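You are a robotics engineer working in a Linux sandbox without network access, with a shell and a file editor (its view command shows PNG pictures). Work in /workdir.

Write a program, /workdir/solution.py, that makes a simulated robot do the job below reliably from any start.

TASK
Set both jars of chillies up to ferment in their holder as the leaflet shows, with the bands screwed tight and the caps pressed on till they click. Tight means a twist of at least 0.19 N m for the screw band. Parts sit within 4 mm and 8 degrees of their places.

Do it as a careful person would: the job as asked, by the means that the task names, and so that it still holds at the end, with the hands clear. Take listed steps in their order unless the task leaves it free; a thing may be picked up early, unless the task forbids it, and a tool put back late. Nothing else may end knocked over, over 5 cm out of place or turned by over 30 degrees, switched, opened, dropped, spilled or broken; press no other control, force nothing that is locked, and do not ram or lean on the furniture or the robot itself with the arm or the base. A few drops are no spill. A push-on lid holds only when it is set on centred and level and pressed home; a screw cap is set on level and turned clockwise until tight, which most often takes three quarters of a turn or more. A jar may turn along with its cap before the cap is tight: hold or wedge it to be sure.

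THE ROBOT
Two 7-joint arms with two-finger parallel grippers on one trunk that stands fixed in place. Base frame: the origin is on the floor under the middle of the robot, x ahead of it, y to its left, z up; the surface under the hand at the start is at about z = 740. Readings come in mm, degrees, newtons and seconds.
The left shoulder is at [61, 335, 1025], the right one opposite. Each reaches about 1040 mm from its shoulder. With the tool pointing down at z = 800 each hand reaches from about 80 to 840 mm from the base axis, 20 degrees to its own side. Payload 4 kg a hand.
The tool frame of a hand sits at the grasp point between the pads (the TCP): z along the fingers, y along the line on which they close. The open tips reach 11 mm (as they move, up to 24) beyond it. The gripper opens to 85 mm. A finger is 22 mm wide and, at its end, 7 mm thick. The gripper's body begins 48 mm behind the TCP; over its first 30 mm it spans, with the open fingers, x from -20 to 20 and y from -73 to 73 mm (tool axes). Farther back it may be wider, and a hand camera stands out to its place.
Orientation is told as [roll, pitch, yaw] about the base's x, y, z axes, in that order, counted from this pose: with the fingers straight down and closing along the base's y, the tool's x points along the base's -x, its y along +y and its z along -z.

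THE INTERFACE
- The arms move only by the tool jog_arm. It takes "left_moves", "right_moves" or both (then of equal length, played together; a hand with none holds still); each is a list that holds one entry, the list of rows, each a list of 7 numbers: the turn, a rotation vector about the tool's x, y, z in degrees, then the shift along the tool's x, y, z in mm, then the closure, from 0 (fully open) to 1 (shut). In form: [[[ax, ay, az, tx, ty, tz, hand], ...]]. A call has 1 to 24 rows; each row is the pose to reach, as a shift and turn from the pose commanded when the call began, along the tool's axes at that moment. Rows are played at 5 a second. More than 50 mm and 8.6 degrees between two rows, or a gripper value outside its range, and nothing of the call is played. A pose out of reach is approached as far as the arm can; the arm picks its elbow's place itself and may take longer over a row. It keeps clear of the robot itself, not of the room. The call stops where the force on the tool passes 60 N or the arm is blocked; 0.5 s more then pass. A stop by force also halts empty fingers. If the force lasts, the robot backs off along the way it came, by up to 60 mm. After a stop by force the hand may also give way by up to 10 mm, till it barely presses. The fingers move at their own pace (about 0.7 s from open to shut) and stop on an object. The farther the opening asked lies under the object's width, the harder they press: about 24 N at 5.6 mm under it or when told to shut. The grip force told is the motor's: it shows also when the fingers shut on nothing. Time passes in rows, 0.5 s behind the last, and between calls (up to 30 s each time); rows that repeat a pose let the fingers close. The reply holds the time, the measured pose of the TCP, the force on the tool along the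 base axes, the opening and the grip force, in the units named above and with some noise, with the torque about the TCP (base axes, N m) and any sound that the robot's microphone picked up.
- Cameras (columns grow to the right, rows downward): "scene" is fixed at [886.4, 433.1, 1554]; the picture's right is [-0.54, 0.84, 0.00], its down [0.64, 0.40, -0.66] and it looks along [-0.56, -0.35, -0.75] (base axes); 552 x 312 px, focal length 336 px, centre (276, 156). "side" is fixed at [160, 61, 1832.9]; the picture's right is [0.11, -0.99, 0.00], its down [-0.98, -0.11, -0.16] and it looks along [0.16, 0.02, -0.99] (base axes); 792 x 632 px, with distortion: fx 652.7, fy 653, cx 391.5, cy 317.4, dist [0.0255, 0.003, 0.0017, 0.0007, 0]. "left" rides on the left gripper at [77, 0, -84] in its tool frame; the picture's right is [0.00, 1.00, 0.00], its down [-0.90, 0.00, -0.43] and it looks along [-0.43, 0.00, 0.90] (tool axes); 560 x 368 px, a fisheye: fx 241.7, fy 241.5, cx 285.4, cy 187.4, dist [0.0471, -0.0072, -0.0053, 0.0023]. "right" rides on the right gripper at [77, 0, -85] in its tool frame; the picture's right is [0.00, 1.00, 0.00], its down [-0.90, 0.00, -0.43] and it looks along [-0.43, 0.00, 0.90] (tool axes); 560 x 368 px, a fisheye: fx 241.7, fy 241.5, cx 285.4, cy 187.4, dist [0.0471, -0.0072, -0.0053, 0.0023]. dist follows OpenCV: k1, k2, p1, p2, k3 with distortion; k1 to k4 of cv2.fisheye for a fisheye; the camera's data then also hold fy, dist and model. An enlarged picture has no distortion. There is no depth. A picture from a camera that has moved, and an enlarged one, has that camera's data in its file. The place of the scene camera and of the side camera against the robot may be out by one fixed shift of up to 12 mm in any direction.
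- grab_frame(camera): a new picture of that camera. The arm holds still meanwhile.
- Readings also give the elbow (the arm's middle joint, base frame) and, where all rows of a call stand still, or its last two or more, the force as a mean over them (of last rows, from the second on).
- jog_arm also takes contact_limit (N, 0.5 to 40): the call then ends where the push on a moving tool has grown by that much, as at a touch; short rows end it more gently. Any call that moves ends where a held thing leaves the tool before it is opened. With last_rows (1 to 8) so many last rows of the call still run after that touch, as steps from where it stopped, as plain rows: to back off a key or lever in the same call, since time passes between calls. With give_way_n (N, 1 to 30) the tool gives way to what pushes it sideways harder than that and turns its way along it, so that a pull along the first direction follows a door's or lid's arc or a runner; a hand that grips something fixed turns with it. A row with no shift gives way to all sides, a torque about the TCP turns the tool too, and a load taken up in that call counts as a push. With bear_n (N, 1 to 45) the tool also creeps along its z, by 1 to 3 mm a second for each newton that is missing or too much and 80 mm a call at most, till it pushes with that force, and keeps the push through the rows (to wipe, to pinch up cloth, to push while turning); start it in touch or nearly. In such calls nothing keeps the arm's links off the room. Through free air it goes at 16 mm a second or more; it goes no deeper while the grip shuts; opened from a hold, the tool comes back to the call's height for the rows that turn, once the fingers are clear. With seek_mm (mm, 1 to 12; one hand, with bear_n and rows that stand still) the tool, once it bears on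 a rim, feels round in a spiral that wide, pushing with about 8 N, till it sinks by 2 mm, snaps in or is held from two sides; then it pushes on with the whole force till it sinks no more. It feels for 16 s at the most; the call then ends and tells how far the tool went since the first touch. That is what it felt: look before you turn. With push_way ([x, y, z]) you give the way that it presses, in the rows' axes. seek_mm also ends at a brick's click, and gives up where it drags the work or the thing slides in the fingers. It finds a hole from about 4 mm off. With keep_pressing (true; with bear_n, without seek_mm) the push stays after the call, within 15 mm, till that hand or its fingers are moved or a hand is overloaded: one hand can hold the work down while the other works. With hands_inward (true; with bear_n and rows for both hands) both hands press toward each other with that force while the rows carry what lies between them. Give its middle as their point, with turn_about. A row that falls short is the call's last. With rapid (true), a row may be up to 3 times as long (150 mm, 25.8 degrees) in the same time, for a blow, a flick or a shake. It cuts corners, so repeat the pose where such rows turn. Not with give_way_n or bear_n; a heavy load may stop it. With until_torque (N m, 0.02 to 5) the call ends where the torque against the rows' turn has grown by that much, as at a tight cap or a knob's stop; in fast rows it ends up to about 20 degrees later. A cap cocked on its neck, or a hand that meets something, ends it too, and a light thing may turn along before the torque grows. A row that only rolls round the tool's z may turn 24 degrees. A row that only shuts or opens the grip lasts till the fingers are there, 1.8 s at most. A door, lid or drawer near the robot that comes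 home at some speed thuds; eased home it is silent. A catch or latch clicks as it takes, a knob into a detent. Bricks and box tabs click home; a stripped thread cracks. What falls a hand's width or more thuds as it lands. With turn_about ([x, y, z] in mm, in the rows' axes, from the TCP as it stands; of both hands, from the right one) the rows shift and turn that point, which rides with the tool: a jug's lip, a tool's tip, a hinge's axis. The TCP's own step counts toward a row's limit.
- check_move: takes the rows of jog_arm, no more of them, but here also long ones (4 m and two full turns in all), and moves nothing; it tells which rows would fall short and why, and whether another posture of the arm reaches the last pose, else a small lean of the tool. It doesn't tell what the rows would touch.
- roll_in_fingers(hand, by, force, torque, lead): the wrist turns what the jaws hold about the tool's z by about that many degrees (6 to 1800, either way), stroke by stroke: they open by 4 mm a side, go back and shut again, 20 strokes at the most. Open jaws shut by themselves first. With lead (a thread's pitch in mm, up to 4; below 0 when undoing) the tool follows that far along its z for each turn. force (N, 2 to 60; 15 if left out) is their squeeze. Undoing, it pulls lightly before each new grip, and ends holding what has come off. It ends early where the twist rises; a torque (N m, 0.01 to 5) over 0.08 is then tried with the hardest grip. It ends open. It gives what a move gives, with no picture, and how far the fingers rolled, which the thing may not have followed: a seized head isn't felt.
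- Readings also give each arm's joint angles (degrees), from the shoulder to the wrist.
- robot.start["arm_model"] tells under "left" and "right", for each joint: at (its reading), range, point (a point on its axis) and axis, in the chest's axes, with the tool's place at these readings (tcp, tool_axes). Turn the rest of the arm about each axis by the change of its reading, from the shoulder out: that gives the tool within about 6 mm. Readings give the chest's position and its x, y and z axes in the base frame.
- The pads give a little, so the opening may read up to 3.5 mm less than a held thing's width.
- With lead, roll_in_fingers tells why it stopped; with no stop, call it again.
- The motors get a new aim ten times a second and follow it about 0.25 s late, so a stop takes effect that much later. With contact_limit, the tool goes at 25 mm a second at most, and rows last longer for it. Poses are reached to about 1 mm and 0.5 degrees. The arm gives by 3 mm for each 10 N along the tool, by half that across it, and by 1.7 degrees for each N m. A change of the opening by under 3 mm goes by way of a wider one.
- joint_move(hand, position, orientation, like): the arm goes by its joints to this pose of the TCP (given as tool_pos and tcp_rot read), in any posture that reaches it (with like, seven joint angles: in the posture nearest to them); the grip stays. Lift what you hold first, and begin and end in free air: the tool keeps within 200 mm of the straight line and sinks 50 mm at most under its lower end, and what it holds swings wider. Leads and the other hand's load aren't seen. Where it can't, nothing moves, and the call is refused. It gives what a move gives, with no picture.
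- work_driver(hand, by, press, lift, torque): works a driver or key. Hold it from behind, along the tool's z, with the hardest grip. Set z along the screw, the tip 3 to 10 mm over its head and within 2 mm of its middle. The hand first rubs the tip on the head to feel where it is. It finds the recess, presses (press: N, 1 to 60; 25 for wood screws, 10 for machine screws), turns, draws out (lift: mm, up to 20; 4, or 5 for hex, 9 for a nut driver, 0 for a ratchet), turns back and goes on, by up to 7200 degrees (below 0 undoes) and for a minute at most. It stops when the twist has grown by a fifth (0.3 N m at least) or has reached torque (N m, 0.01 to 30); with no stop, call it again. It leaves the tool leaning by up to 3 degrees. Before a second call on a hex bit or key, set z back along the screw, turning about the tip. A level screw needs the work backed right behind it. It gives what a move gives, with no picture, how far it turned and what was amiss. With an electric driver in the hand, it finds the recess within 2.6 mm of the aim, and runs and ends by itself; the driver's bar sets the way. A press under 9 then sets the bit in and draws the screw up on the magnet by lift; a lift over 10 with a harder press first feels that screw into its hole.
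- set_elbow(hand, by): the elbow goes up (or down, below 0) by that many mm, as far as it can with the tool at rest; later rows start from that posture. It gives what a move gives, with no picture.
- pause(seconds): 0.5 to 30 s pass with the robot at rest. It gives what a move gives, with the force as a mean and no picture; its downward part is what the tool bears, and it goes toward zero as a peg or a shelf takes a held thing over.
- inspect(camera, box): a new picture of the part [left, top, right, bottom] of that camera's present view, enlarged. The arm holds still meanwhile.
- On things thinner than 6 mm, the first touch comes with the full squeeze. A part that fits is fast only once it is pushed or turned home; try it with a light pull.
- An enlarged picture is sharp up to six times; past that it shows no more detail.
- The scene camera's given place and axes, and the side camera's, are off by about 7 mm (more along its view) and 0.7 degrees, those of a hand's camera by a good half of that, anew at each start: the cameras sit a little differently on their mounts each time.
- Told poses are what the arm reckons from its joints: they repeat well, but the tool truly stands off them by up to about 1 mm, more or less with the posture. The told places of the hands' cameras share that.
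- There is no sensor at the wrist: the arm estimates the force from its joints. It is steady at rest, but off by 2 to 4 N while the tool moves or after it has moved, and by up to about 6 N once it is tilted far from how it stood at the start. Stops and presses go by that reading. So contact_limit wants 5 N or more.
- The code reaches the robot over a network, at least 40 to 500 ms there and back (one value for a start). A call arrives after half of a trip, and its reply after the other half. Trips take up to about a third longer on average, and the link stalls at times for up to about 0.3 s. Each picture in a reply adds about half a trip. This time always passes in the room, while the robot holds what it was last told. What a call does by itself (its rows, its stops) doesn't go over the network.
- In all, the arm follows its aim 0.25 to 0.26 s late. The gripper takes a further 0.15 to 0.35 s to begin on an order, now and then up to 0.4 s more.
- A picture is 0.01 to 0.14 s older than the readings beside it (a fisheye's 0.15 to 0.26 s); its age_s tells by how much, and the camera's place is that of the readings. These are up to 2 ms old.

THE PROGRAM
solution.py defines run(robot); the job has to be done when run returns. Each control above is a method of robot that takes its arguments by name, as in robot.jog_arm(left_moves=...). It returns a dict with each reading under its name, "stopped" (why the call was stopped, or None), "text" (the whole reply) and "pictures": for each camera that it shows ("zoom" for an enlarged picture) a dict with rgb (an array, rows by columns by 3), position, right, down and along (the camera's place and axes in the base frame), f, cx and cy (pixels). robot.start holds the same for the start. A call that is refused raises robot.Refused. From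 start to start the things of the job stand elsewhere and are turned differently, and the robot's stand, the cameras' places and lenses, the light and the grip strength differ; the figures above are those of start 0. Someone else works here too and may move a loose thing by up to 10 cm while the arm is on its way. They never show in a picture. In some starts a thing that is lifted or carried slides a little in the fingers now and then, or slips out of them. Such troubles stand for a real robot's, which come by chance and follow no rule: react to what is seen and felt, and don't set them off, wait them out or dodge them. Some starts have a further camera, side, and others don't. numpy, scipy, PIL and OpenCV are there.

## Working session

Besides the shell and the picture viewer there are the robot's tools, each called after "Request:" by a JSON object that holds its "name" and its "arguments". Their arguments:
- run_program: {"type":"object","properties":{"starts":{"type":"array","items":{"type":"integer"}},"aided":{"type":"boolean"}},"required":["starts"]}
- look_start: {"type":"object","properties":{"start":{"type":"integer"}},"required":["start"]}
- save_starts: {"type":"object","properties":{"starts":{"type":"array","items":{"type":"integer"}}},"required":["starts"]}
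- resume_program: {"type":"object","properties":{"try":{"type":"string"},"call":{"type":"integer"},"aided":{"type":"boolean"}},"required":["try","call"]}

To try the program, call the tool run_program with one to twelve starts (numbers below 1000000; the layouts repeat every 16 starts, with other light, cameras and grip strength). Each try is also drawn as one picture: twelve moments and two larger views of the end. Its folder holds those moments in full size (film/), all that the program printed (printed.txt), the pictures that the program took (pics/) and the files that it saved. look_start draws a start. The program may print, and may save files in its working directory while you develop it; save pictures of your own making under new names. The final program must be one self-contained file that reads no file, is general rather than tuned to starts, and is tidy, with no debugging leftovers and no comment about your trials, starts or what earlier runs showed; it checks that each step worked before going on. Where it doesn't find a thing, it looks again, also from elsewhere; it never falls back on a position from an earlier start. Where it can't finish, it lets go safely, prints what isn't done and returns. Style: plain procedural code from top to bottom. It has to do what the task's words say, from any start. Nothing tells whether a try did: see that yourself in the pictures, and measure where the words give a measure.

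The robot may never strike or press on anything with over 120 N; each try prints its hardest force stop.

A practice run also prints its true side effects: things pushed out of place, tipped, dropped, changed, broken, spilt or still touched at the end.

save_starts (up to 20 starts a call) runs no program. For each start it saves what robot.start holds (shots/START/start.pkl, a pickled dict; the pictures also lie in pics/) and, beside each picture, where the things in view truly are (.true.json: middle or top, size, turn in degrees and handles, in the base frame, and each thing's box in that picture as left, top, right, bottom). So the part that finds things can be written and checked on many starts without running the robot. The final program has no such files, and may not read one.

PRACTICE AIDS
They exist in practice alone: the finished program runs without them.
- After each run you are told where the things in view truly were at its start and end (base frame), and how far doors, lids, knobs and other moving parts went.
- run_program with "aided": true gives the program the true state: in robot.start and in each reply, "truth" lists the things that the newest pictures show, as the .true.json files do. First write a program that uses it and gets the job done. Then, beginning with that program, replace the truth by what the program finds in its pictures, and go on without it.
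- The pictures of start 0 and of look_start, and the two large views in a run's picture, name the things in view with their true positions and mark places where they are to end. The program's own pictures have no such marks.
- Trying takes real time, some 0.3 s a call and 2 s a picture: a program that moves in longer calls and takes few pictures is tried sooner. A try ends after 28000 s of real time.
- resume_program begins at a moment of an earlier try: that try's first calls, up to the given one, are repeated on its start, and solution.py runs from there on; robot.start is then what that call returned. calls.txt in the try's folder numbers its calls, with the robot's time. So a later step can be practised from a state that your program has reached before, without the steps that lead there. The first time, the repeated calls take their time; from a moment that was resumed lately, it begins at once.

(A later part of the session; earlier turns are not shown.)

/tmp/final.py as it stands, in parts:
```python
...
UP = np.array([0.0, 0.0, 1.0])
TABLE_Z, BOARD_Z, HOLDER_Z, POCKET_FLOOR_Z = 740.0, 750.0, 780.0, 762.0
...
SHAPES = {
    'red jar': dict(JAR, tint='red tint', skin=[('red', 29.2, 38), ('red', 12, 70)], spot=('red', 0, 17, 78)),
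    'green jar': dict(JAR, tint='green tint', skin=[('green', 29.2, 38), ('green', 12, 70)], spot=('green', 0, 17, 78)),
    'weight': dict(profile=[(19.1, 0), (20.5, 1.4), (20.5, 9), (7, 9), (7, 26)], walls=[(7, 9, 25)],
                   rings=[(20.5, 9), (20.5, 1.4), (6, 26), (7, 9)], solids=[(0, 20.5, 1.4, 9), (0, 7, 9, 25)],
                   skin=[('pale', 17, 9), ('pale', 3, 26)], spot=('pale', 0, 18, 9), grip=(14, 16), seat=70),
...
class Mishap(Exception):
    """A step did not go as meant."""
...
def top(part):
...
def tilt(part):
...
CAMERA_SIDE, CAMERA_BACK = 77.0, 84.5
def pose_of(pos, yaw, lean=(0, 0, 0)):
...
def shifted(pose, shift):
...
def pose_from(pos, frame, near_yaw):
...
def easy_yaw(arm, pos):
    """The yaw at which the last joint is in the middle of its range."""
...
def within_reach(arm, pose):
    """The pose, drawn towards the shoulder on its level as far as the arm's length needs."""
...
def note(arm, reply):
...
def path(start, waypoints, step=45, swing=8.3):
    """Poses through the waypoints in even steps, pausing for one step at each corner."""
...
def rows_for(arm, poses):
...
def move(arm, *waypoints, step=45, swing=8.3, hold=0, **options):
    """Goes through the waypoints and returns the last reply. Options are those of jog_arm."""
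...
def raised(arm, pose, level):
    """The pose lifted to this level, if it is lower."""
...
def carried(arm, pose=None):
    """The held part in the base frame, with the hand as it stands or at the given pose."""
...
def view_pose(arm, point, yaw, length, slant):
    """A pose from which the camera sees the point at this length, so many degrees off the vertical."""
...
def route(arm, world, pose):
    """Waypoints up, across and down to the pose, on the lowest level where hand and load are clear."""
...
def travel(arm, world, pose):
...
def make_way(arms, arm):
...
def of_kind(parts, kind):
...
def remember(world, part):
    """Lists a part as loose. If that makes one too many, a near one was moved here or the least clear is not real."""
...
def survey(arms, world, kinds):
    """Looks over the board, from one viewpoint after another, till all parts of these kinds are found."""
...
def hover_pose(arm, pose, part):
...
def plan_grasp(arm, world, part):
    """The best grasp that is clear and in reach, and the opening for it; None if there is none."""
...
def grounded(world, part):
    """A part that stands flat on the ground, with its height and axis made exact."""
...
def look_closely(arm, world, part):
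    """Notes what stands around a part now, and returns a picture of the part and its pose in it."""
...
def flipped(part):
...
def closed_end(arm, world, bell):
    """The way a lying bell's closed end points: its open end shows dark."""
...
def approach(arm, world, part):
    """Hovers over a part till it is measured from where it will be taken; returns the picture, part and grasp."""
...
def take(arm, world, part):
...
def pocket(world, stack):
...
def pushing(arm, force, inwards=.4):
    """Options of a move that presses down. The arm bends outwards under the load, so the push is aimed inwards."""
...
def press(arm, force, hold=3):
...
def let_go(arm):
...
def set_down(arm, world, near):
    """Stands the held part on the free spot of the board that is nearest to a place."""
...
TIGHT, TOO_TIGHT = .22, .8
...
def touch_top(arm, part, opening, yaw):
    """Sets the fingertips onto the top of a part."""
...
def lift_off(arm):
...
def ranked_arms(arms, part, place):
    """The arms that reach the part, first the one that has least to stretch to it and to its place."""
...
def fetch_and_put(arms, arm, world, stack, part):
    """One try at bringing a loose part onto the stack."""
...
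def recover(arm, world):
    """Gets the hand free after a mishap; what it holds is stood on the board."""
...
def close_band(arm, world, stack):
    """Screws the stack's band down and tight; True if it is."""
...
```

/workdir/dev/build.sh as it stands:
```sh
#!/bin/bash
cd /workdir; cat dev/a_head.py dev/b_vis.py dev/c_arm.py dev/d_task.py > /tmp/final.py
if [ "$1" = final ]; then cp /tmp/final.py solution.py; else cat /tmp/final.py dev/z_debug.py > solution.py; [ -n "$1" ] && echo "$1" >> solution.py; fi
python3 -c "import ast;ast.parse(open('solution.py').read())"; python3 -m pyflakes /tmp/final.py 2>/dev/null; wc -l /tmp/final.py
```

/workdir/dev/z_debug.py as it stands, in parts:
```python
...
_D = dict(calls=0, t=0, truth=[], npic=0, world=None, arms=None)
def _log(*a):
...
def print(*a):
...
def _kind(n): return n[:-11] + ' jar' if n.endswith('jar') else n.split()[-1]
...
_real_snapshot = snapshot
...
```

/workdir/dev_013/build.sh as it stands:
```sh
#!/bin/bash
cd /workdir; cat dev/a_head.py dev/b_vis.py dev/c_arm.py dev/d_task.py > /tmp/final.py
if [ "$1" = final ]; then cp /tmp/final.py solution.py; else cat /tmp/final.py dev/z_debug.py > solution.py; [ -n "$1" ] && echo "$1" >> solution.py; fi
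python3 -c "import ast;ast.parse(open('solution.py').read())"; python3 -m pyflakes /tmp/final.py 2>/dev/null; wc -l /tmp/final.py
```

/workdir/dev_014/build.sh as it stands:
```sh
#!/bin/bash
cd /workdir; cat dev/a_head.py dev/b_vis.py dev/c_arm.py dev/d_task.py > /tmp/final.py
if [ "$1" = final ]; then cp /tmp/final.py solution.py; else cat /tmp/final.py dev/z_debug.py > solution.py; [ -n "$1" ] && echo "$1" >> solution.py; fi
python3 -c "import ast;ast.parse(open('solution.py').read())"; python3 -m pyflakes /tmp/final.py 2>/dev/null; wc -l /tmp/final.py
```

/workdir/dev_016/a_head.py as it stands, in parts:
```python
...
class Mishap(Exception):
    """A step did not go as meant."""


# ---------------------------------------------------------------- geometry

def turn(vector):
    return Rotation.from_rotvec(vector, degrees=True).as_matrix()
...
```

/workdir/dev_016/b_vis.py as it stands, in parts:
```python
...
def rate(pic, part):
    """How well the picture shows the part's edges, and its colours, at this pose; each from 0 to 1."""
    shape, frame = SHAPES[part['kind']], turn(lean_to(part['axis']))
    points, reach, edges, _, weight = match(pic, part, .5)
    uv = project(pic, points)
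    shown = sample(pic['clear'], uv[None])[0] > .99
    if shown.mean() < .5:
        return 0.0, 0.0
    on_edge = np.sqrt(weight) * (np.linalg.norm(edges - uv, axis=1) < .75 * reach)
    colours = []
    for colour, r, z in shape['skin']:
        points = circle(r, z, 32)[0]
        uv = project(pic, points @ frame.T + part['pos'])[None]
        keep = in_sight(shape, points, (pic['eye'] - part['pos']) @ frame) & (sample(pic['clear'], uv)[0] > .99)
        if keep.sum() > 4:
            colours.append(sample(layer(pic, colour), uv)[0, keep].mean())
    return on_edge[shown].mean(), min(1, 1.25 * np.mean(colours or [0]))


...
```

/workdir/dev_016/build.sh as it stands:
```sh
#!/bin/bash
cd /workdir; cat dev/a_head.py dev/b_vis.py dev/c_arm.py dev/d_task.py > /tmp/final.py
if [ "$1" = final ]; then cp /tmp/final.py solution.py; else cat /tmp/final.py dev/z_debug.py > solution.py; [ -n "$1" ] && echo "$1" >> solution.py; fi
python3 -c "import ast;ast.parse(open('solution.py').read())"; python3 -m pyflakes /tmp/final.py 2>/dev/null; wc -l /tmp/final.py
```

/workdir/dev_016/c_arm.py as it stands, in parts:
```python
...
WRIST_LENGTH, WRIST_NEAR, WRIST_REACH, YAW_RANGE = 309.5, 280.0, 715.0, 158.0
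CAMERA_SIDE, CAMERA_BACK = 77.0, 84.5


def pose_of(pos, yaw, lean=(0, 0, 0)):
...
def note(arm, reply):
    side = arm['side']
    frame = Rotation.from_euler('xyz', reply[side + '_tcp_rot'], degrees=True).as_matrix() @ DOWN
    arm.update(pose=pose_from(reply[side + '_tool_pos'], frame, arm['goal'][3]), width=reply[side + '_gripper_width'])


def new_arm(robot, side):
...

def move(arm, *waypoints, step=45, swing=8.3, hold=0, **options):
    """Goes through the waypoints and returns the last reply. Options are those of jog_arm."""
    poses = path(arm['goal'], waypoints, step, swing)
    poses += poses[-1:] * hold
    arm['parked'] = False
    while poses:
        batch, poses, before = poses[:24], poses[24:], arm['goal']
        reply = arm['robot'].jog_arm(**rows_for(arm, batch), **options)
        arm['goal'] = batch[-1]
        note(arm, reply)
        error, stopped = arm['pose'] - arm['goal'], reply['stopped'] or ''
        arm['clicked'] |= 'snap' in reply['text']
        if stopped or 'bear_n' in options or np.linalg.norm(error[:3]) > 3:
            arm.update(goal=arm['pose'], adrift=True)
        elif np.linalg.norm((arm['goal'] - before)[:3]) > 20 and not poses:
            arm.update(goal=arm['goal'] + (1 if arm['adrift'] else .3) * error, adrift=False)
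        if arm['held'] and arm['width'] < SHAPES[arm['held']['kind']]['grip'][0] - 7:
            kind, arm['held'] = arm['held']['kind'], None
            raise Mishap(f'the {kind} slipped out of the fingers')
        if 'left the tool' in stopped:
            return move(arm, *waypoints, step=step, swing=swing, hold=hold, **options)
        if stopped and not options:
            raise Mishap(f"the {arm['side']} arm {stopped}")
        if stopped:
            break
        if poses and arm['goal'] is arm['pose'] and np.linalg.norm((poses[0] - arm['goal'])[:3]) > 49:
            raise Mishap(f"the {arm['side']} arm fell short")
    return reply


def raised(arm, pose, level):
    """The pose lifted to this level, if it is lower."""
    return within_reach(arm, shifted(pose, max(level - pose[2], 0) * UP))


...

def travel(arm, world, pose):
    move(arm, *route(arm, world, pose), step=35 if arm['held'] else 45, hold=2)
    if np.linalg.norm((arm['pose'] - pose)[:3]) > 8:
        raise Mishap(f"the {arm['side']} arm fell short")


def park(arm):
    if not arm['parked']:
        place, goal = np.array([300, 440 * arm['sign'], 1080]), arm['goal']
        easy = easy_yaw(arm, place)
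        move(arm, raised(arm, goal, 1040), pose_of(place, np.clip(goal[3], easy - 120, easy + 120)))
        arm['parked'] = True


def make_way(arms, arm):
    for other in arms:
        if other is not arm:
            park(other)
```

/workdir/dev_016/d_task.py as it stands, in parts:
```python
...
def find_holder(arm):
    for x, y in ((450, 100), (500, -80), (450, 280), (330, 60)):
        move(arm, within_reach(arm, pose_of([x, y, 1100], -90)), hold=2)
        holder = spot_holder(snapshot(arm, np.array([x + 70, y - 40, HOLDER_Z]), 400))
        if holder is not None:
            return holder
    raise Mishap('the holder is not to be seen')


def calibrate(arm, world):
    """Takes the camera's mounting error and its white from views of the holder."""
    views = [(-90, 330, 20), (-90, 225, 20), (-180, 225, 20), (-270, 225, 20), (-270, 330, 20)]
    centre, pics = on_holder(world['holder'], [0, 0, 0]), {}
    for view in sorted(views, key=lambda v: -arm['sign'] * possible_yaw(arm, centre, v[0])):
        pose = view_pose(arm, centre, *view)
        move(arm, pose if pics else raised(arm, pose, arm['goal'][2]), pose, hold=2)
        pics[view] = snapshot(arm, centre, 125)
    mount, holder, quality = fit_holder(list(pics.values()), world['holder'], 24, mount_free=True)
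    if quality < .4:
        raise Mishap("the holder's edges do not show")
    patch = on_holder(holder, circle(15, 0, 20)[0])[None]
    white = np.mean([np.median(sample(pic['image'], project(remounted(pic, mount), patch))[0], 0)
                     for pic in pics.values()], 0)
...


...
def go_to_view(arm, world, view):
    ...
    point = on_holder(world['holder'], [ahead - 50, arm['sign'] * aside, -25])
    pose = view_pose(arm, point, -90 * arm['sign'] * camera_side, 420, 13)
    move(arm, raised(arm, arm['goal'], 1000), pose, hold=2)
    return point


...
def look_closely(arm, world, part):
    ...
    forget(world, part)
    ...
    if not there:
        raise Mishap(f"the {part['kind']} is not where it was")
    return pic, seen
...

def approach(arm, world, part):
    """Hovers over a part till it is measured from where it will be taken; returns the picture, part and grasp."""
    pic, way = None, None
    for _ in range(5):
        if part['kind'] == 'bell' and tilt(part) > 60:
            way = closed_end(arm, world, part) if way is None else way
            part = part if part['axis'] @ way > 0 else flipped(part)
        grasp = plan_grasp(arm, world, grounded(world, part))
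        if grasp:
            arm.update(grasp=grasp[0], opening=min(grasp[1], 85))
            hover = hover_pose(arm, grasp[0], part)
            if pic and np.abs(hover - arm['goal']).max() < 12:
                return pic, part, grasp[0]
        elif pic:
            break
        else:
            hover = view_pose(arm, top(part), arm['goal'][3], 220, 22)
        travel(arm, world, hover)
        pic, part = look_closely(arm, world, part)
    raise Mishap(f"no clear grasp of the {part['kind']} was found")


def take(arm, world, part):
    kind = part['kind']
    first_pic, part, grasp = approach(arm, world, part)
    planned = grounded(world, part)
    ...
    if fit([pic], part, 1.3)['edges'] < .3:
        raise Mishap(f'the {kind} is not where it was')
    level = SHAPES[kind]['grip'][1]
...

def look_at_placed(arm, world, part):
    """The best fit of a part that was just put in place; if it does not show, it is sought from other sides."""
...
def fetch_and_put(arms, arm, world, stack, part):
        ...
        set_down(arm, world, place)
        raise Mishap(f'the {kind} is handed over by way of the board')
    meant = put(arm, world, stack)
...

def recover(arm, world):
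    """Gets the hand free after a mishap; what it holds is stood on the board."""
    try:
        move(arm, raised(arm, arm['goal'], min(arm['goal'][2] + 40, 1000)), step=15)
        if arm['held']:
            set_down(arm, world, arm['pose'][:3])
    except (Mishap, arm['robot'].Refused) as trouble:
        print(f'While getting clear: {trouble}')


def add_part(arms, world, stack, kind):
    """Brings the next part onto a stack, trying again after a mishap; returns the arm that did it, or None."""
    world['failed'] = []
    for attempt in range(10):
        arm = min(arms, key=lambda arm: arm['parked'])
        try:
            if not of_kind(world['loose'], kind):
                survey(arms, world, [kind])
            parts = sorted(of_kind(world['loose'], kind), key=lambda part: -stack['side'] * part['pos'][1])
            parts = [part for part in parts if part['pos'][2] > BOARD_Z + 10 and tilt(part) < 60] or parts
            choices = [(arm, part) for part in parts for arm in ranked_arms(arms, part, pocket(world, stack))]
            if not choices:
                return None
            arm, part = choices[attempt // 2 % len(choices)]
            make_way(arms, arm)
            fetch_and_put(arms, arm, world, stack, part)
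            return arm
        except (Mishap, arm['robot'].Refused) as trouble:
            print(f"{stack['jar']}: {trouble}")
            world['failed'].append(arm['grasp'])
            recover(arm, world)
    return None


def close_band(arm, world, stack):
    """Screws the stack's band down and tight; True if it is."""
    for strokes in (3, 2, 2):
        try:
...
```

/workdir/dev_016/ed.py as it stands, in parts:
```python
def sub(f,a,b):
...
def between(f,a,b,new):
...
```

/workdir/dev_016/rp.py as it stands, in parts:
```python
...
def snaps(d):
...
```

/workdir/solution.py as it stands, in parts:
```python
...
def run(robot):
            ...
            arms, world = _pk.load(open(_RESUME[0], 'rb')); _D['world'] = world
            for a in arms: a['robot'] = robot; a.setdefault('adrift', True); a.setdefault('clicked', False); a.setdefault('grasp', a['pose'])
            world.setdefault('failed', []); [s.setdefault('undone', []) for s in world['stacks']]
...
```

View /tmp/m.png

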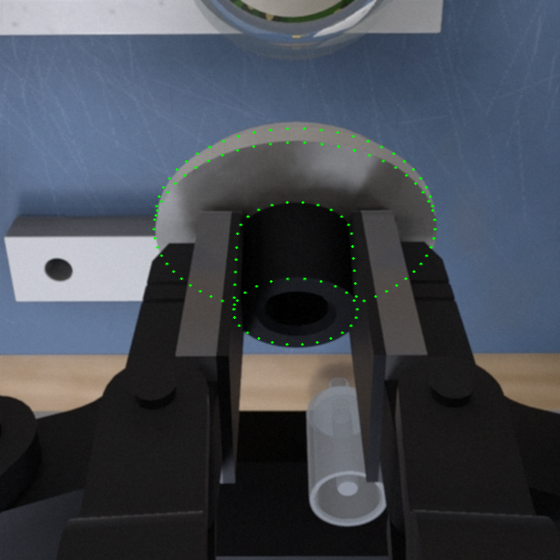

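```bash
cd /workdir && ls runs/016_start115/film | head -40; python3 - <<'E'
exec(open('/workdir/dev/rp.py').read())
for d in ('016_start115','016_start122','016_start124','016_start112'):
    last={}
    print(d)
    for s in snaps(d):
        T=s['truth']
        for j in [t for t in T if t['name'].endswith('jar') and abs(t['centre'][2]-812)<2]:
            for w in [t for t in T if 'weight' in t['name'] and np.hypot(t['centre'][0]-j['centre'][0],t['centre'][1]-j['centre'][1])<10 and t['centre'][2]<850]:
                v=(tuple(j['centre']),tuple(w['centre']),j['yaw']//10*10)
                if last.get(j['name'])!=v: print('  ',s['call'],s['by'],j['name'][:3],v,w['yaw']); last[j['name']]=v
E
```

```text
00_0s.png
01_39s.png
02_65s.png
03_102s.png
04_144s.png
05_209s.png
06_264s.png
07_368s.png
08_518s.png
09_678s.png
10_752s.png
11_835s.png
016_start115
   193 look_at_placed red ((521.0, 215.0, 812.0), (520.0, 216.0, 845.0), 170.0) -57.0
   215 look_at_placed gre ((519.0, 106.0, 812.0), (519.0, 106.0, 845.0), 160.0) -101.0
   234 look_at_placed gre ((520.0, 105.0, 812.0), (519.0, 106.0, 845.0), 160.0) -101.0
   272 look_at_placed red ((520.0, 216.0, 812.0), (519.0, 217.0, 845.0), 170.0) -57.0
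   293 look_at_placed red ((520.0, 216.0, 812.0), (521.0, 217.0, 845.0), 90.0) -138.0
   324 look_at_placed red ((520.0, 216.0, 812.0), (523.0, 217.0, 845.0), 20.0) 154.0
   324 look_at_placed gre ((519.0, 106.0, 812.0), (519.0, 106.0, 845.0), 160.0) -101.0
   343 measure red ((520.0, 214.0, 812.0), (523.0, 214.0, 845.0), 0.0) 136.0
   359 look_at_placed gre ((519.0, 105.0, 812.0), (519.0, 106.0, 845.0), 160.0) -101.0
   380 look_at_placed gre ((520.0, 104.0, 812.0), (520.0, 105.0, 845.0), 80.0) 175.0
   399 measure gre ((519.0, 105.0, 812.0), (520.0, 106.0, 845.0), 50.0) 146.0
016_start122
   137 look_at_placed red ((520.0, 65.0, 812.0), (521.0, 65.0, 845.0), 60.0) 147.0
   156 look_at_placed gre ((520.0, -45.0, 812.0), (519.0, -45.0, 845.0), -110.0) -40.0
   246 look_at_placed red ((521.0, 65.0, 812.0), (522.0, 65.0, 845.0), -20.0) 66.0
   277 look_at_placed red ((521.0, 65.0, 812.0), (520.0, 63.0, 845.0), -120.0) -39.0
   297 measure red ((519.0, 65.0, 812.0), (517.0, 64.0, 845.0), -150.0) -63.0
   313 look_at_placed gre ((520.0, -44.0, 812.0), (519.0, -44.0, 845.0), -110.0) -40.0
   334 look_at_placed red ((519.0, 65.0, 812.0), (518.0, 64.0, 845.0), -150.0) -63.0
   334 look_at_placed gre ((520.0, -44.0, 812.0), (520.0, -43.0, 845.0), 160.0) -129.0
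   353 measure red ((519.0, 65.0, 812.0), (517.0, 64.0, 845.0), -150.0) -63.0
   353 measure gre ((520.0, -46.0, 812.0), (521.0, -45.0, 845.0), 140.0) -147.0
   389 look_at_placed red ((519.0, 65.0, 812.0), (518.0, 64.0, 845.0), -150.0) -63.0
   459 look_at_placed gre ((520.0, -45.0, 812.0), (521.0, -45.0, 845.0), 140.0) -147.0
   480 look_at_placed red ((519.0, 65.0, 812.0), (517.0, 64.0, 845.0), -150.0) -63.0
016_start124
   283 look_at_placed red ((570.0, 65.0, 812.0), (570.0, 64.0, 845.0), 70.0) -32.0
   375 look_at_placed gre ((570.0, -45.0, 812.0), (571.0, -44.0, 845.0), -140.0) 87.0
   384 look_at_placed gre ((570.0, -45.0, 812.0), (570.0, -44.0, 845.0), -140.0) 87.0
   443 look_at_placed red ((569.0, 65.0, 812.0), (569.0, 65.0, 845.0), 70.0) -32.0
   464 look_at_placed red ((570.0, 64.0, 812.0), (569.0, 65.0, 845.0), -20.0) -118.0
   484 measure red ((569.0, 65.0, 812.0), (569.0, 66.0, 845.0), -40.0) -141.0
   500 look_at_placed gre ((569.0, -45.0, 812.0), (569.0, -44.0, 845.0), -140.0) 87.0
   521 look_at_placed gre ((570.0, -44.0, 812.0), (571.0, -44.0, 845.0), 130.0) -2.0
   541 measure gre ((570.0, -46.0, 812.0), (572.0, -45.0, 845.0), 120.0) -12.0
016_start112
   129 look_at_placed red ((470.0, 115.0, 812.0), (469.0, 114.0, 845.0), -170.0) -115.0
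   148 look_at_placed gre ((470.0, 5.0, 812.0), (469.0, 5.0, 845.0), 10.0) -125.0
   244 look_at_placed red ((470.0, 114.0, 812.0), (469.0, 115.0, 845.0), 100.0) 162.0
   264 measure red ((470.0, 115.0, 812.0), (469.0, 116.0, 845.0), 90.0) 150.0
   280 look_at_placed gre ((470.0, 4.0, 812.0), (469.0, 4.0, 845.0), 10.0) -125.0
   301 look_at_placed gre ((469.0, 5.0, 812.0), (469.0, 5.0, 845.0), -60.0) 172.0
   332 look_at_placed gre ((469.0, 5.0, 812.0), (469.0, 5.0, 845.0), -140.0) 86.0
   351 measure gre ((470.0, 4.0, 812.0), (470.0, 4.0, 845.0), -160.0) 73.0
```

```bash
cd /workdir && cp -r dev dev_017 && python3 - <<'E'
exec(open('/workdir/dev/ed.py').read())
sub(H,'''    """A step did not go as meant."""
''','''    """A step did not go as meant."""


class Elsewhere(Mishap):
    """A part has come to lie somewhere else, through no fault of the grasp that was chosen."""
''')
sub(V,"if shown.mean() < .5:","if shown.mean() < .4:")
sub(A,'''    arm.update(pose=pose_from(reply[side + '_tool_pos'], frame, arm['goal'][3]), width=reply[side + '_gripper_width'])
''','''    arm.update(pose=pose_from(reply[side + '_tool_pos'], frame, arm['goal'][3]),
               width=reply[side + '_gripper_width'], joints=reply[side + '_joint angles'])
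''')
between(A,'def move(arm','def raised(','''def move(arm, *waypoints, step=45, swing=8.3, hold=0, rough=False, **options):
    """Goes through the waypoints and returns the last reply; only a rough move may fall short of them.

    Options are those of jog_arm.
    """
    poses = path(arm['goal'], waypoints, step, swing)
    poses += poses[-1:] * hold
    arm['parked'] = False
    while poses:
        batch, poses, before = poses[:24], poses[24:], arm['goal']
        reply = arm['robot'].jog_arm(**rows_for(arm, batch), **options)
        arm['goal'] = batch[-1]
        note(arm, reply)
        error, stopped = arm['pose'] - arm['goal'], reply['stopped'] or ''
        arm['clicked'] |= 'snap' in reply['text']
        if stopped or 'bear_n' in options or np.linalg.norm(error[:3]) > 3:
            arm.update(goal=arm['pose'], adrift=True)
        elif np.linalg.norm((arm['goal'] - before)[:3]) > 20 and not poses:
            arm.update(goal=arm['goal'] + (1 if arm['adrift'] else .3) * error, adrift=False)
        if arm['held'] and arm['width'] < SHAPES[arm['held']['kind']]['grip'][0] - 7:
            kind, arm['held'] = arm['held']['kind'], None
            raise Elsewhere(f'the {kind} slipped out of the fingers')
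        if 'left the tool' in stopped:
            return move(arm, *waypoints, step=step, swing=swing, hold=hold, rough=rough, **options)
        if stopped and not options:
            raise Mishap(f"the {arm['side']} arm {stopped}")
        fell_short = 'out of reach' in reply['text'] and np.linalg.norm(error[:3]) > 4 and 'bear_n' not in options
        if fell_short and not rough:
            raise Mishap(f"the {arm['side']} arm fell short")
        if stopped or fell_short:
            break
    return reply


''')
between(A,'def travel(','def make_way(','''def travel(arm, world, pose):
    move(arm, *route(arm, world, pose), step=35 if arm['held'] else 45, hold=2)


def wound_up(arm):
    """Whether the elbow has wandered so far round that the shoulder may come to its end."""
    return abs(arm['joints'][2]) > 60


def park(arm):
    if not arm['parked']:
        place, goal = np.array([430.0, 470 * arm['sign'], 1080]), arm['goal']
        easy = easy_yaw(arm, place)
        move(arm, raised(arm, goal, 1040), pose_of(place, np.clip(goal[3], easy - 120, easy + 120)), rough=True)
        if wound_up(arm):
            reply = arm['robot'].joint_move(hand=arm['side'], position=place.tolist(), like=EASY_POSTURE,
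                                            orientation=[0, 0, float((easy + 180) % 360 - 180)])
            arm['goal'] = pose_of(place, easy)
            note(arm, reply)
            arm.update(goal=arm['pose'], adrift=True)
        arm['parked'] = True


''')
sub(A,'''def make_way(arms, arm):
    for other in arms:
        if other is not arm:
''','''def make_way(arms, arm):
    for other in arms:
        if other is not arm or wound_up(arm):
''')
sub(A,'''CAMERA_SIDE, CAMERA_BACK = 77.0, 84.5
''','''CAMERA_SIDE, CAMERA_BACK = 77.0, 84.5
EASY_POSTURE = [-20, 12, 0, 90, 0, 78, 0]
''')
sub(T,"move(arm, within_reach(arm, pose_of([x, y, 1100], -90)), hold=2)","move(arm, within_reach(arm, pose_of([x, y, 1100], -90)), hold=2, rough=True)")
sub(T,"arm['goal'][2]), pose, hold=2)","arm['goal'][2]), pose, hold=2, rough=True)")
sub(T,"move(arm, raised(arm, arm['goal'], 1000), pose, hold=2)","move(arm, raised(arm, arm['goal'], 1000), pose, hold=2, rough=True)")
sub(T,'''raise Mishap(f"the {part['kind']} is not where it was")''','''raise Elsewhere(f"the {part['kind']} is not where it was")''')
sub(T,"raise Mishap(f'the {kind} is not where it was')","raise Elsewhere(f'the {kind} has been moved')")
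sub(T,"raise Mishap(f'the {kind} is handed over by way of the board')","raise Elsewhere(f'the {kind} is handed over by way of the board')")
between(T,'def approach(','def take(','''def approach(arm, world, part):
    """Hovers over a part till it is measured from where it will be taken; returns the picture, part and grasp."""
    pic, way = None, None
    for looks in range(4):
        if part['kind'] == 'bell' and tilt(part) > 60:
            way = closed_end(arm, world, part) if way is None else way
            part = part if part['axis'] @ way > 0 else flipped(part)
        grasp = plan_grasp(arm, world, grounded(world, part))
        if grasp:
            arm.update(grasp=grasp[0], opening=min(grasp[1], 85))
            hover = hover_pose(arm, grasp[0], part)
        elif pic:
            break
        else:
            hover = view_pose(arm, top(part), arm['goal'][3], 220, 22)
        arrived = pic and np.abs(hover - arm['goal']).max() < 12
        if not arrived:
            travel(arm, world, hover)
        if arrived or looks == 3:
            return pic, part, grasp[0]
        pic, part = look_closely(arm, world, part)
    raise Mishap(f"no clear grasp of the {part['kind']} was found")


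''')
E
cat dev/ed.py
```

```text
def sub(f,a,b):
    s=open(f).read(); assert s.count(a)==1,(f,a,s.count(a)); open(f,'w').write(s.replace(a,b))
def between(f,a,b,new):
    s=open(f).read(); i=s.index(a); j=s.index(b,i); open(f,'w').write(s[:i]+new+s[j:])
V='/workdir/dev/b_vis.py'; A='/workdir/dev/c_arm.py'; T='/workdir/dev/d_task.py'; H='/workdir/dev/a_head.py'; Z='/workdir/dev/z_debug.py'
```

```bash
cd /workdir && python3 - <<'E'
exec(open('/workdir/dev/ed.py').read())
sub(T,'''    pose = view_pose(arm, point, -90 * arm['sign'] * camera_side, 420, 13)
    move(arm, raised(arm, arm['goal'], 1000), pose, hold=2, rough=True)
''','''    if arm['goal'][2] < 1000:
        move(arm, raised(arm, arm['goal'], 1000), rough=True)
    arm['opening'] = 85
    move(arm, view_pose(arm, point, -90 * arm['sign'] * camera_side, 420, 13), hold=2, rough=True)
''')
sub(T,'''def look_at_placed(arm''','''def put_back(arm, world):
    """Lays the held part down where and as it was taken."""
    travel(arm, world, shifted(arm['grasp'], 25 * UP))
    move(arm, arm['grasp'], step=3, contact_limit=6)
    remember(world, dict(carried(arm), score=1))
    let_go(arm)


def look_at_placed(arm''')
between(T,'def recover(','def close_band(','''def recover(arm, world):
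    """Gets the hand free after a mishap; what it holds is stood on the board or, failing that, put back."""
    try:
        move(arm, raised(arm, arm['goal'], min(arm['goal'][2] + 40, 1000)), step=15, rough=True)
        if arm['held']:
            set_down(arm, world, arm['pose'][:3])
    except (Mishap, arm['robot'].Refused) as trouble:
        print(f'While getting clear: {trouble}')
        if arm['held']:
            put_back(arm, world)


def add_part(arms, world, stack, kind):
    """Brings the next part onto a stack, trying again after a mishap; returns the arm that did it, or None."""
    world['failed'] = []
    for _ in range(12):
        arm = min(arms, key=lambda arm: arm['parked'])
        try:
            survey(arms, world, [kind])
            parts = sorted(of_kind(world['loose'], kind), key=lambda part: -stack['side'] * part['pos'][1])
            parts = [part for part in parts if part['pos'][2] > BOARD_Z + 10 and tilt(part) < 60] or parts
            choices = [(arm, part) for part in parts for arm in ranked_arms(arms, part, pocket(world, stack))]
            if not choices:
                return None
            arm, part = choices[len(world['failed']) // 2 % len(choices)]
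            make_way(arms, arm)
            fetch_and_put(arms, arm, world, stack, part)
            return arm
        except (Mishap, arm['robot'].Refused) as trouble:
            print(f"{stack['jar']}: {trouble}")
            if not isinstance(trouble, Elsewhere):
                world['failed'].append(arm['grasp'])
            recover(arm, world)
    return None


''')
E
cat > /tmp/exp.py <<'E'

def tighten(arm, band):
    torque = arm['side'] + '_wrist_torque'
    def spy(tag):
        p = arm['pose'][:3] - 20 * UP
        _real_snapshot(arm, p, 90); y = {_kind(t['name'])[-3:]: t['yaw'] for t in _D['truth'] if np.hypot(*(t['centre'] - p)[:2]) < 20}
        _log('  SPY', tag, y.get('jar'), y.get('and'), 'rel', (y.get('and', 0) - y.get('jar', 0)) % 360)
    def P(tag, n=3):
        rs = [arm['robot'].pause(seconds=1) for _ in range(n)]
        _log('  PAUSE', tag, [r[torque] for r in rs], rs[-1][arm['side'] + '_contact_force'])
    for force in (12, 20, 32, 38, 38):
        touch_top(arm, band, 36, easy_yaw(arm, band['pos']) + 15)
        spy('before')
        press(arm, force)
        P('pressed')
        reply = move(arm, arm['goal'] + pose_of([0, 0, 0], -30), swing=4, hold=4, until_torque=TOO_TIGHT, keep_pressing=True, **pushing(arm, force))
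        P('turned')
        spy('after %d' % force)
        lift_off(arm)
        P('free')
    return 1
E
ls runs/016_start115/state* runs/016_start112/state*; grep -n "=====" runs/016_start115/log.txt | grep band; dev/build.sh "_RESUME=('/workdir/runs/016_start115/state_253.pkl',[('r','band')]); _SPY=1"
```

```text
runs/016_start112/state_110.pkl
runs/016_start112/state_129.pkl
runs/016_start112/state_148.pkl
runs/016_start112/state_183.pkl
runs/016_start112/state_202.pkl
runs/016_start112/state_260.pkl
runs/016_start112/state_348.pkl
runs/016_start112/state_367.pkl
runs/016_start112/state_387.pkl
runs/016_start112/state_406.pkl
runs/016_start112/state_441.pkl
runs/016_start112/state_462.pkl
runs/016_start112/state_70.pkl
runs/016_start112/state_90.pkl
runs/016_start115/state_106.pkl
runs/016_start115/state_193.pkl
runs/016_start115/state_215.pkl
runs/016_start115/state_234.pkl
runs/016_start115/state_253.pkl
runs/016_start115/state_340.pkl
runs/016_start115/state_396.pkl
runs/016_start115/state_415.pkl
runs/016_start115/state_434.pkl
runs/016_start115/state_455.pkl
runs/016_start115/state_489.pkl
runs/016_start115/state_538.pkl
runs/016_start115/state_68.pkl
runs/016_start115/state_87.pkl
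285: 253  346.1 ===== red jar band
377: 340  519.0 ===== green jar band
1473 /tmp/final.py
```

```bash
cd /workdir && python3 - <<'E'
exec(open('/workdir/dev/ed.py').read())
sub(Z,"a.setdefault('grasp', a['pose'])","a.setdefault('grasp', a['pose']); a.setdefault('joints', [0] * 7)")
E
dev/build.sh "_RESUME=('/workdir/runs/016_start115/state_253.pkl',[('r','band')]); _SPY=1"; cat /tmp/exp.py >> solution.py
```

```text
1473 /tmp/final.py
```

Request:
{"name": "resume_program", "arguments": {"try": "016_start115", "call": 253, "aided": true}}

```text
start 115: the program ran to its end; ended at 572 s after 137 calls; force stops 0; side effects: none; picture: runs/018_start115/film.png
truly, at the start (base frame, mm): red chilli jar middle [657.0, 444.0, 795.0], turned 171.0 degrees; pickling weight middle [603.0, 349.0, 763.0], turned -76.0 degrees; grommet lid middle [472.0, 525.0, 762.0], turned 118.0 degrees; airlock cup middle [439.0, 447.0, 783.0], turned 167.0 degrees; airlock bell middle [290.0, 208.0, 758.0], turned 63.0 degrees; green chilli jar middle [592.0, -24.0, 800.0], turned -105.0 degrees; pickling weight middle [530.0, -228.0, 760.0], turned 43.0 degrees; grommet lid middle [373.0, -63.0, 762.0], turned 156.0 degrees; airlock cup middle [548.0, 318.0, 783.0], turned -170.0 degrees; airlock bell middle [529.0, -25.0, 768.0], turned 80.0 degrees; screw band middle [421.0, 357.0, 758.0], turned -16.0 degrees; airlock cap middle [355.0, 442.0, 756.0], turned 38.0 degrees; screw band middle [397.0, -203.0, 758.0], turned -23.0 degrees; airlock cap middle [638.0, -147.0, 753.0], turned -111.0 degrees; jar holder middle [520.0, 160.0, 765.0], turned -90.0 degrees; blue prep board middle [470.0, 160.0, 753.0], turned -90.0 degrees
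truly, at the end (base frame, mm): red chilli jar middle [519.0, 215.0, 812.0], turned 38.0 degrees; pickling weight middle [519.0, 107.0, 845.0], turned -101.0 degrees; grommet lid middle [520.0, 215.0, 868.0], turned -27.0 degrees; airlock cup middle [439.0, 447.0, 783.0], turned 167.0 degrees; airlock bell middle [290.0, 208.0, 758.0], turned 63.0 degrees; green chilli jar middle [519.0, 106.0, 812.0], turned 165.0 degrees; pickling weight middle [522.0, 217.0, 845.0], turned 165.0 degrees; grommet lid middle [520.0, 105.0, 868.0], turned 156.0 degrees; airlock cup middle [548.0, 318.0, 783.0], turned -170.0 degrees; airlock bell middle [529.0, -25.0, 768.0], turned 80.0 degrees; screw band middle [519.0, 215.0, 860.0], turned -39.0 degrees; airlock cap middle [355.0, 442.0, 756.0], turned 38.0 degrees; screw band middle [397.0, -203.0, 758.0], turned -23.0 degrees; airlock cap middle [638.0, -147.0, 753.0], turned -111.0 degrees; jar holder middle [520.0, 160.0, 765.0], turned -90.0 degrees; blue prep board middle [470.0, 160.0, 753.0], turned -90.0 degrees
```

```bash
cd /workdir && grep -E "SPY|PAUSE|ROLL|PLACED|PRINT" runs/018_start115/log.txt | cut -c1-200
```

```text
  19  369.6   PLACED band [519.2 215.5 858.6] tilt 0.7 score 0.95 | err [-0.9 -0.6  0.6] tilt 0 yaw -46.0 shift [-0.1  0.7  0.6]
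  25  383.1   ROLL 8 171.0 100.0 rel 289.0 Tz 0.07 
  32  399.6   ROLL 8 168.0 -117.0 rel 75.0 Tz 0.13 
  39  416.3   ROLL 8 97.0 24.0 rel 287.0 Tz 0.21 
  43  421.2   PLACED band [519.5 215.6 851.8] tilt 0.2 score 0.96 | err [-1.5 -0.4 -0.2] tilt 0 yaw 24.0 shift [0.4 0.1 0.3]
  47  429.0   SPY before 97.0 24.0 rel 287.0
  51  435.3   PAUSE pressed [[0.09, 0.31, 0.03], [0.08, 0.32, 0.03], [0.05, 0.27, 0.04]] [1.5, 0.9, 10.9]
  55  443.0   PAUSE turned [[-0.18, 0.1, 0.01], [-0.26, 0.11, -0.02], [-0.21, 0.12, -0.04]] [0.5, 0.8, 12.3]
  56  443.0   SPY after 12 71.0 -2.0 rel 287.0
  61  450.7   PAUSE free [[0.0, 0.16, 0.08], [0.02, 0.12, 0.08], [0.05, 0.17, 0.1]] [0.8, -0.1, -0.6]
  65  455.8   SPY before 71.0 -2.0 rel 287.0
  69  462.8   PAUSE pressed [[0.07, 0.2, 0.06], [0.01, 0.17, 0.06], [0.04, 0.22, 0.06]] [0.9, 0.5, 20.8]
  73  471.3   PAUSE turned [[-0.12, 0.07, 0.07], [-0.04, 0.18, 0.06], [-0.03, 0.26, 0.09]] [3.0, -3.6, 20.5]
  74  471.3   SPY after 20 58.0 -16.0 rel 286.0
  80  479.8   PAUSE free [[0.18, -0.04, 0.0], [0.1, 0.0, -0.01], [0.13, 0.03, -0.03]] [0.1, 0.4, -0.3]
  84  484.8   SPY before 58.0 -16.0 rel 286.0
  88  491.8   PAUSE pressed [[0.2, 0.28, 0.09], [0.19, 0.32, 0.1], [0.16, 0.28, 0.1]] [1.8, -0.2, 30.8]
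  92  500.3   PAUSE turned [[0.04, 0.28, 0.13], [0.25, 0.22, 0.11], [-0.06, 0.19, 0.15]] [1.7, -3.4, 33.6]
  93  500.3   SPY after 32 51.0 -24.0 rel 285.0
  99  509.7   PAUSE free [[0.07, 0.25, 0.01], [0.07, 0.27, 0.01], [0.18, 0.19, 0.02]] [0.8, -1.1, -0.4]
 103  514.7   SPY before 51.0 -24.0 rel 285.0
 107  521.4   PAUSE pressed [[-0.14, 0.28, 0.04], [-0.15, 0.27, 0.04], [-0.14, 0.19, 0.04]] [2.4, 0.0, 34.0]
 111  531.5   PAUSE turned [[0.13, 0.04, 0.1], [-0.04, 0.41, -0.06], [0.35, 0.17, 0.07]] [2.1, -3.6, 38.6]
 112  531.5   SPY after 38 44.0 -32.0 rel 284.0
 118  541.6   PAUSE free [[0.28, 0.21, -0.09], [0.2, 0.23, -0.09], [0.21, 0.32, -0.09]] [1.7, -0.7, -0.9]
 122  546.5   SPY before 44.0 -32.0 rel 284.0
 126  553.3   PAUSE pressed [[0.11, 0.18, -0.04], [0.07, 0.23, -0.03], [0.08, 0.25, -0.02]] [3.1, -0.4, 34.5]
 130  563.1   PAUSE turned [[0.06, 0.25, 0.01], [0.11, 0.35, -0.02], [0.09, 0.32, -0.02]] [1.9, -2.9, 38.4]
 131  563.1   SPY after 38 38.0 -39.0 rel 283.0
 137  571.5   PAUSE free [[0.09, 0.11, -0.16], [0.05, 0.08, -0.17], [0.05, 0.14, -0.17]] [1.3, 0.1, -0.3]
```

```bash
cd /workdir && cat > /tmp/exp.py <<'E'

def tighten(arm, band):
    torque = arm['side'] + '_wrist_torque'
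    def spy(tag):
        p = arm['pose'][:3] - 20 * UP
        _real_snapshot(arm, p, 90); y = {_kind(t['name'])[-3:]: t['yaw'] for t in _D['truth'] if np.hypot(*(t['centre'] - p)[:2]) < 20}
        _log('  SPY', tag, y.get('jar'), y.get('and'), 'rel', (y.get('and', 0) - y.get('jar', 0)) % 360)
    for level in (.1, .15, .2, .25, .1, .15, .2):
        y = arm['pose'][3]
        r = move(arm, arm['goal'] + pose_of([0, 0, 0], -30), swing=4, until_torque=level)
        _log('  SPY free', level, r['stopped'], 'turned %.1f' % (arm['pose'][3] - y), r[torque])
        move(arm, arm['goal'] + pose_of([0, 0, 0], y - arm['goal'][3]))
    for force, level in ((32, .25), (32, .35), (32, .45), (32, .55), (38, .35), (38, .45), (38, .55), (38, .65)):
        touch_top(arm, band, 36, easy_yaw(arm, band['pos']) + 15)
        press(arm, force)
        y = arm['pose'][3]
        r = move(arm, arm['goal'] + pose_of([0, 0, 0], -30), swing=4, until_torque=level, **pushing(arm, force))
        _log('  SPY pressed', force, level, r['stopped'], 'turned %.1f' % (arm['pose'][3] - y), r[torque])
        spy('after %d' % force)
        lift_off(arm)
    return 1
E
dev/build.sh "_RESUME=('/workdir/runs/016_start115/state_253.pkl',[('r','band')])"; cat /tmp/exp.py >> solution.py
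```

```text
1473 /tmp/final.py
```

Request:
{"name": "resume_program", "arguments": {"try": "016_start115", "call": 253, "aided": true}}

```text
start 115: the program ran to its end; ended at 553 s after 122 calls; force stops 0; side effects: none; picture: runs/019_start115/film.png
truly, at the start (base frame, mm): red chilli jar middle [657.0, 444.0, 795.0], turned 171.0 degrees; pickling weight middle [603.0, 349.0, 763.0], turned -76.0 degrees; grommet lid middle [472.0, 525.0, 762.0], turned 118.0 degrees; airlock cup middle [439.0, 447.0, 783.0], turned 167.0 degrees; airlock bell middle [290.0, 208.0, 758.0], turned 63.0 degrees; green chilli jar middle [592.0, -24.0, 800.0], turned -105.0 degrees; pickling weight middle [530.0, -228.0, 760.0], turned 43.0 degrees; grommet lid middle [373.0, -63.0, 762.0], turned 156.0 degrees; airlock cup middle [548.0, 318.0, 783.0], turned -170.0 degrees; airlock bell middle [529.0, -25.0, 768.0], turned 80.0 degrees; screw band middle [421.0, 357.0, 758.0], turned -16.0 degrees; airlock cap middle [355.0, 442.0, 756.0], turned 38.0 degrees; screw band middle [397.0, -203.0, 758.0], turned -23.0 degrees; airlock cap middle [638.0, -147.0, 753.0], turned -111.0 degrees; jar holder middle [520.0, 160.0, 765.0], turned -90.0 degrees; blue prep board middle [470.0, 160.0, 753.0], turned -90.0 degrees
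truly, at the end (base frame, mm): red chilli jar middle [519.0, 214.0, 812.0], turned 63.0 degrees; pickling weight middle [519.0, 106.0, 845.0], turned -101.0 degrees; grommet lid middle [520.0, 215.0, 868.0], turned -3.0 degrees; airlock cup middle [439.0, 447.0, 783.0], turned 167.0 degrees; airlock bell middle [290.0, 208.0, 758.0], turned 63.0 degrees; green chilli jar middle [519.0, 106.0, 812.0], turned 165.0 degrees; pickling weight middle [521.0, 218.0, 845.0], turned -170.0 degrees; grommet lid middle [520.0, 105.0, 868.0], turned 156.0 degrees; airlock cup middle [548.0, 318.0, 783.0], turned -170.0 degrees; airlock bell middle [529.0, -25.0, 768.0], turned 80.0 degrees; screw band middle [519.0, 214.0, 860.0], turned -14.0 degrees; airlock cap middle [355.0, 442.0, 756.0], turned 38.0 degrees; screw band middle [397.0, -203.0, 758.0], turned -23.0 degrees; airlock cap middle [638.0, -147.0, 753.0], turned -111.0 degrees; jar holder middle [520.0, 160.0, 765.0], turned -90.0 degrees; blue prep board middle [470.0, 160.0, 753.0], turned -90.0 degrees
```

```bash
cd /workdir && grep -E "SPY|PAUSE|ROLL|PRINT" runs/019_start115/log.txt | cut -c1-200
```

```text
  41  423.4   SPY free 0.1 None turned -29.9 [0.34, 0.26, 0.06]
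  43  427.6   SPY free 0.15 None turned -30.0 [0.14, 0.21, 0.02]
  45  431.1   SPY free 0.2 None turned -30.1 [0.23, 0.03, -0.02]
  47  434.7   SPY free 0.25 None turned -30.1 [-0.13, 0.2, 0.04]
  49  438.3   SPY free 0.1 None turned -29.9 [-0.06, 0.04, 0.02]
  51  441.9   SPY free 0.15 None turned -29.9 [0.16, 0.04, -0.01]
  53  445.4   SPY free 0.2 None turned -30.2 [0.39, 0.26, 0.05]
  59  457.0   SPY pressed 32 0.25 stopped in row 2 (left hand): the torque grew by the amount asked; the commanded pose is now the measured one turned -0.8 [0.16, 0.07, 0.0]
  60  457.0   SPY after 32 95.0 21.0 rel 286.0
  67  467.2   SPY pressed 32 0.35 stopped in row 3 (left hand): the torque grew by the amount asked; the commanded pose is now the measured one turned -4.4 [0.08, 0.25, 0.07]
  68  467.2   SPY after 32 92.0 17.0 rel 285.0
  75  480.0   SPY pressed 32 0.45 None turned -29.1 [0.14, 0.21, 0.37]
  76  480.0   SPY after 32 82.0 7.0 rel 285.0
  84  495.6   SPY pressed 32 0.55 None turned -29.5 [0.07, 0.36, 0.22]
  85  495.6   SPY after 32 74.0 -1.0 rel 285.0
  93  508.6   SPY pressed 38 0.35 stopped in row 2 (left hand): the torque grew by the amount asked; the commanded pose is now the measured one turned -0.9 [0.36, 0.31, 0.01]
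  94  508.6   SPY after 38 75.0 -1.0 rel 284.0
 101  519.4   SPY pressed 38 0.45 stopped in row 3 (left hand): the torque grew by the amount asked; the commanded pose is now the measured one turned -3.9 [0.0, 0.32, 0.09]
 102  519.4   SPY after 38 73.0 -2.0 rel 285.0
 109  533.6   SPY pressed 38 0.55 None turned -29.8 [-0.12, 0.18, -0.01]
 110  533.6   SPY after 38 68.0 -8.0 rel 284.0
 118  549.1   SPY pressed 38 0.65 None turned -29.4 [-0.04, 0.35, 0.16]
 119  549.1   SPY after 38 63.0 -14.0 rel 283.0
```

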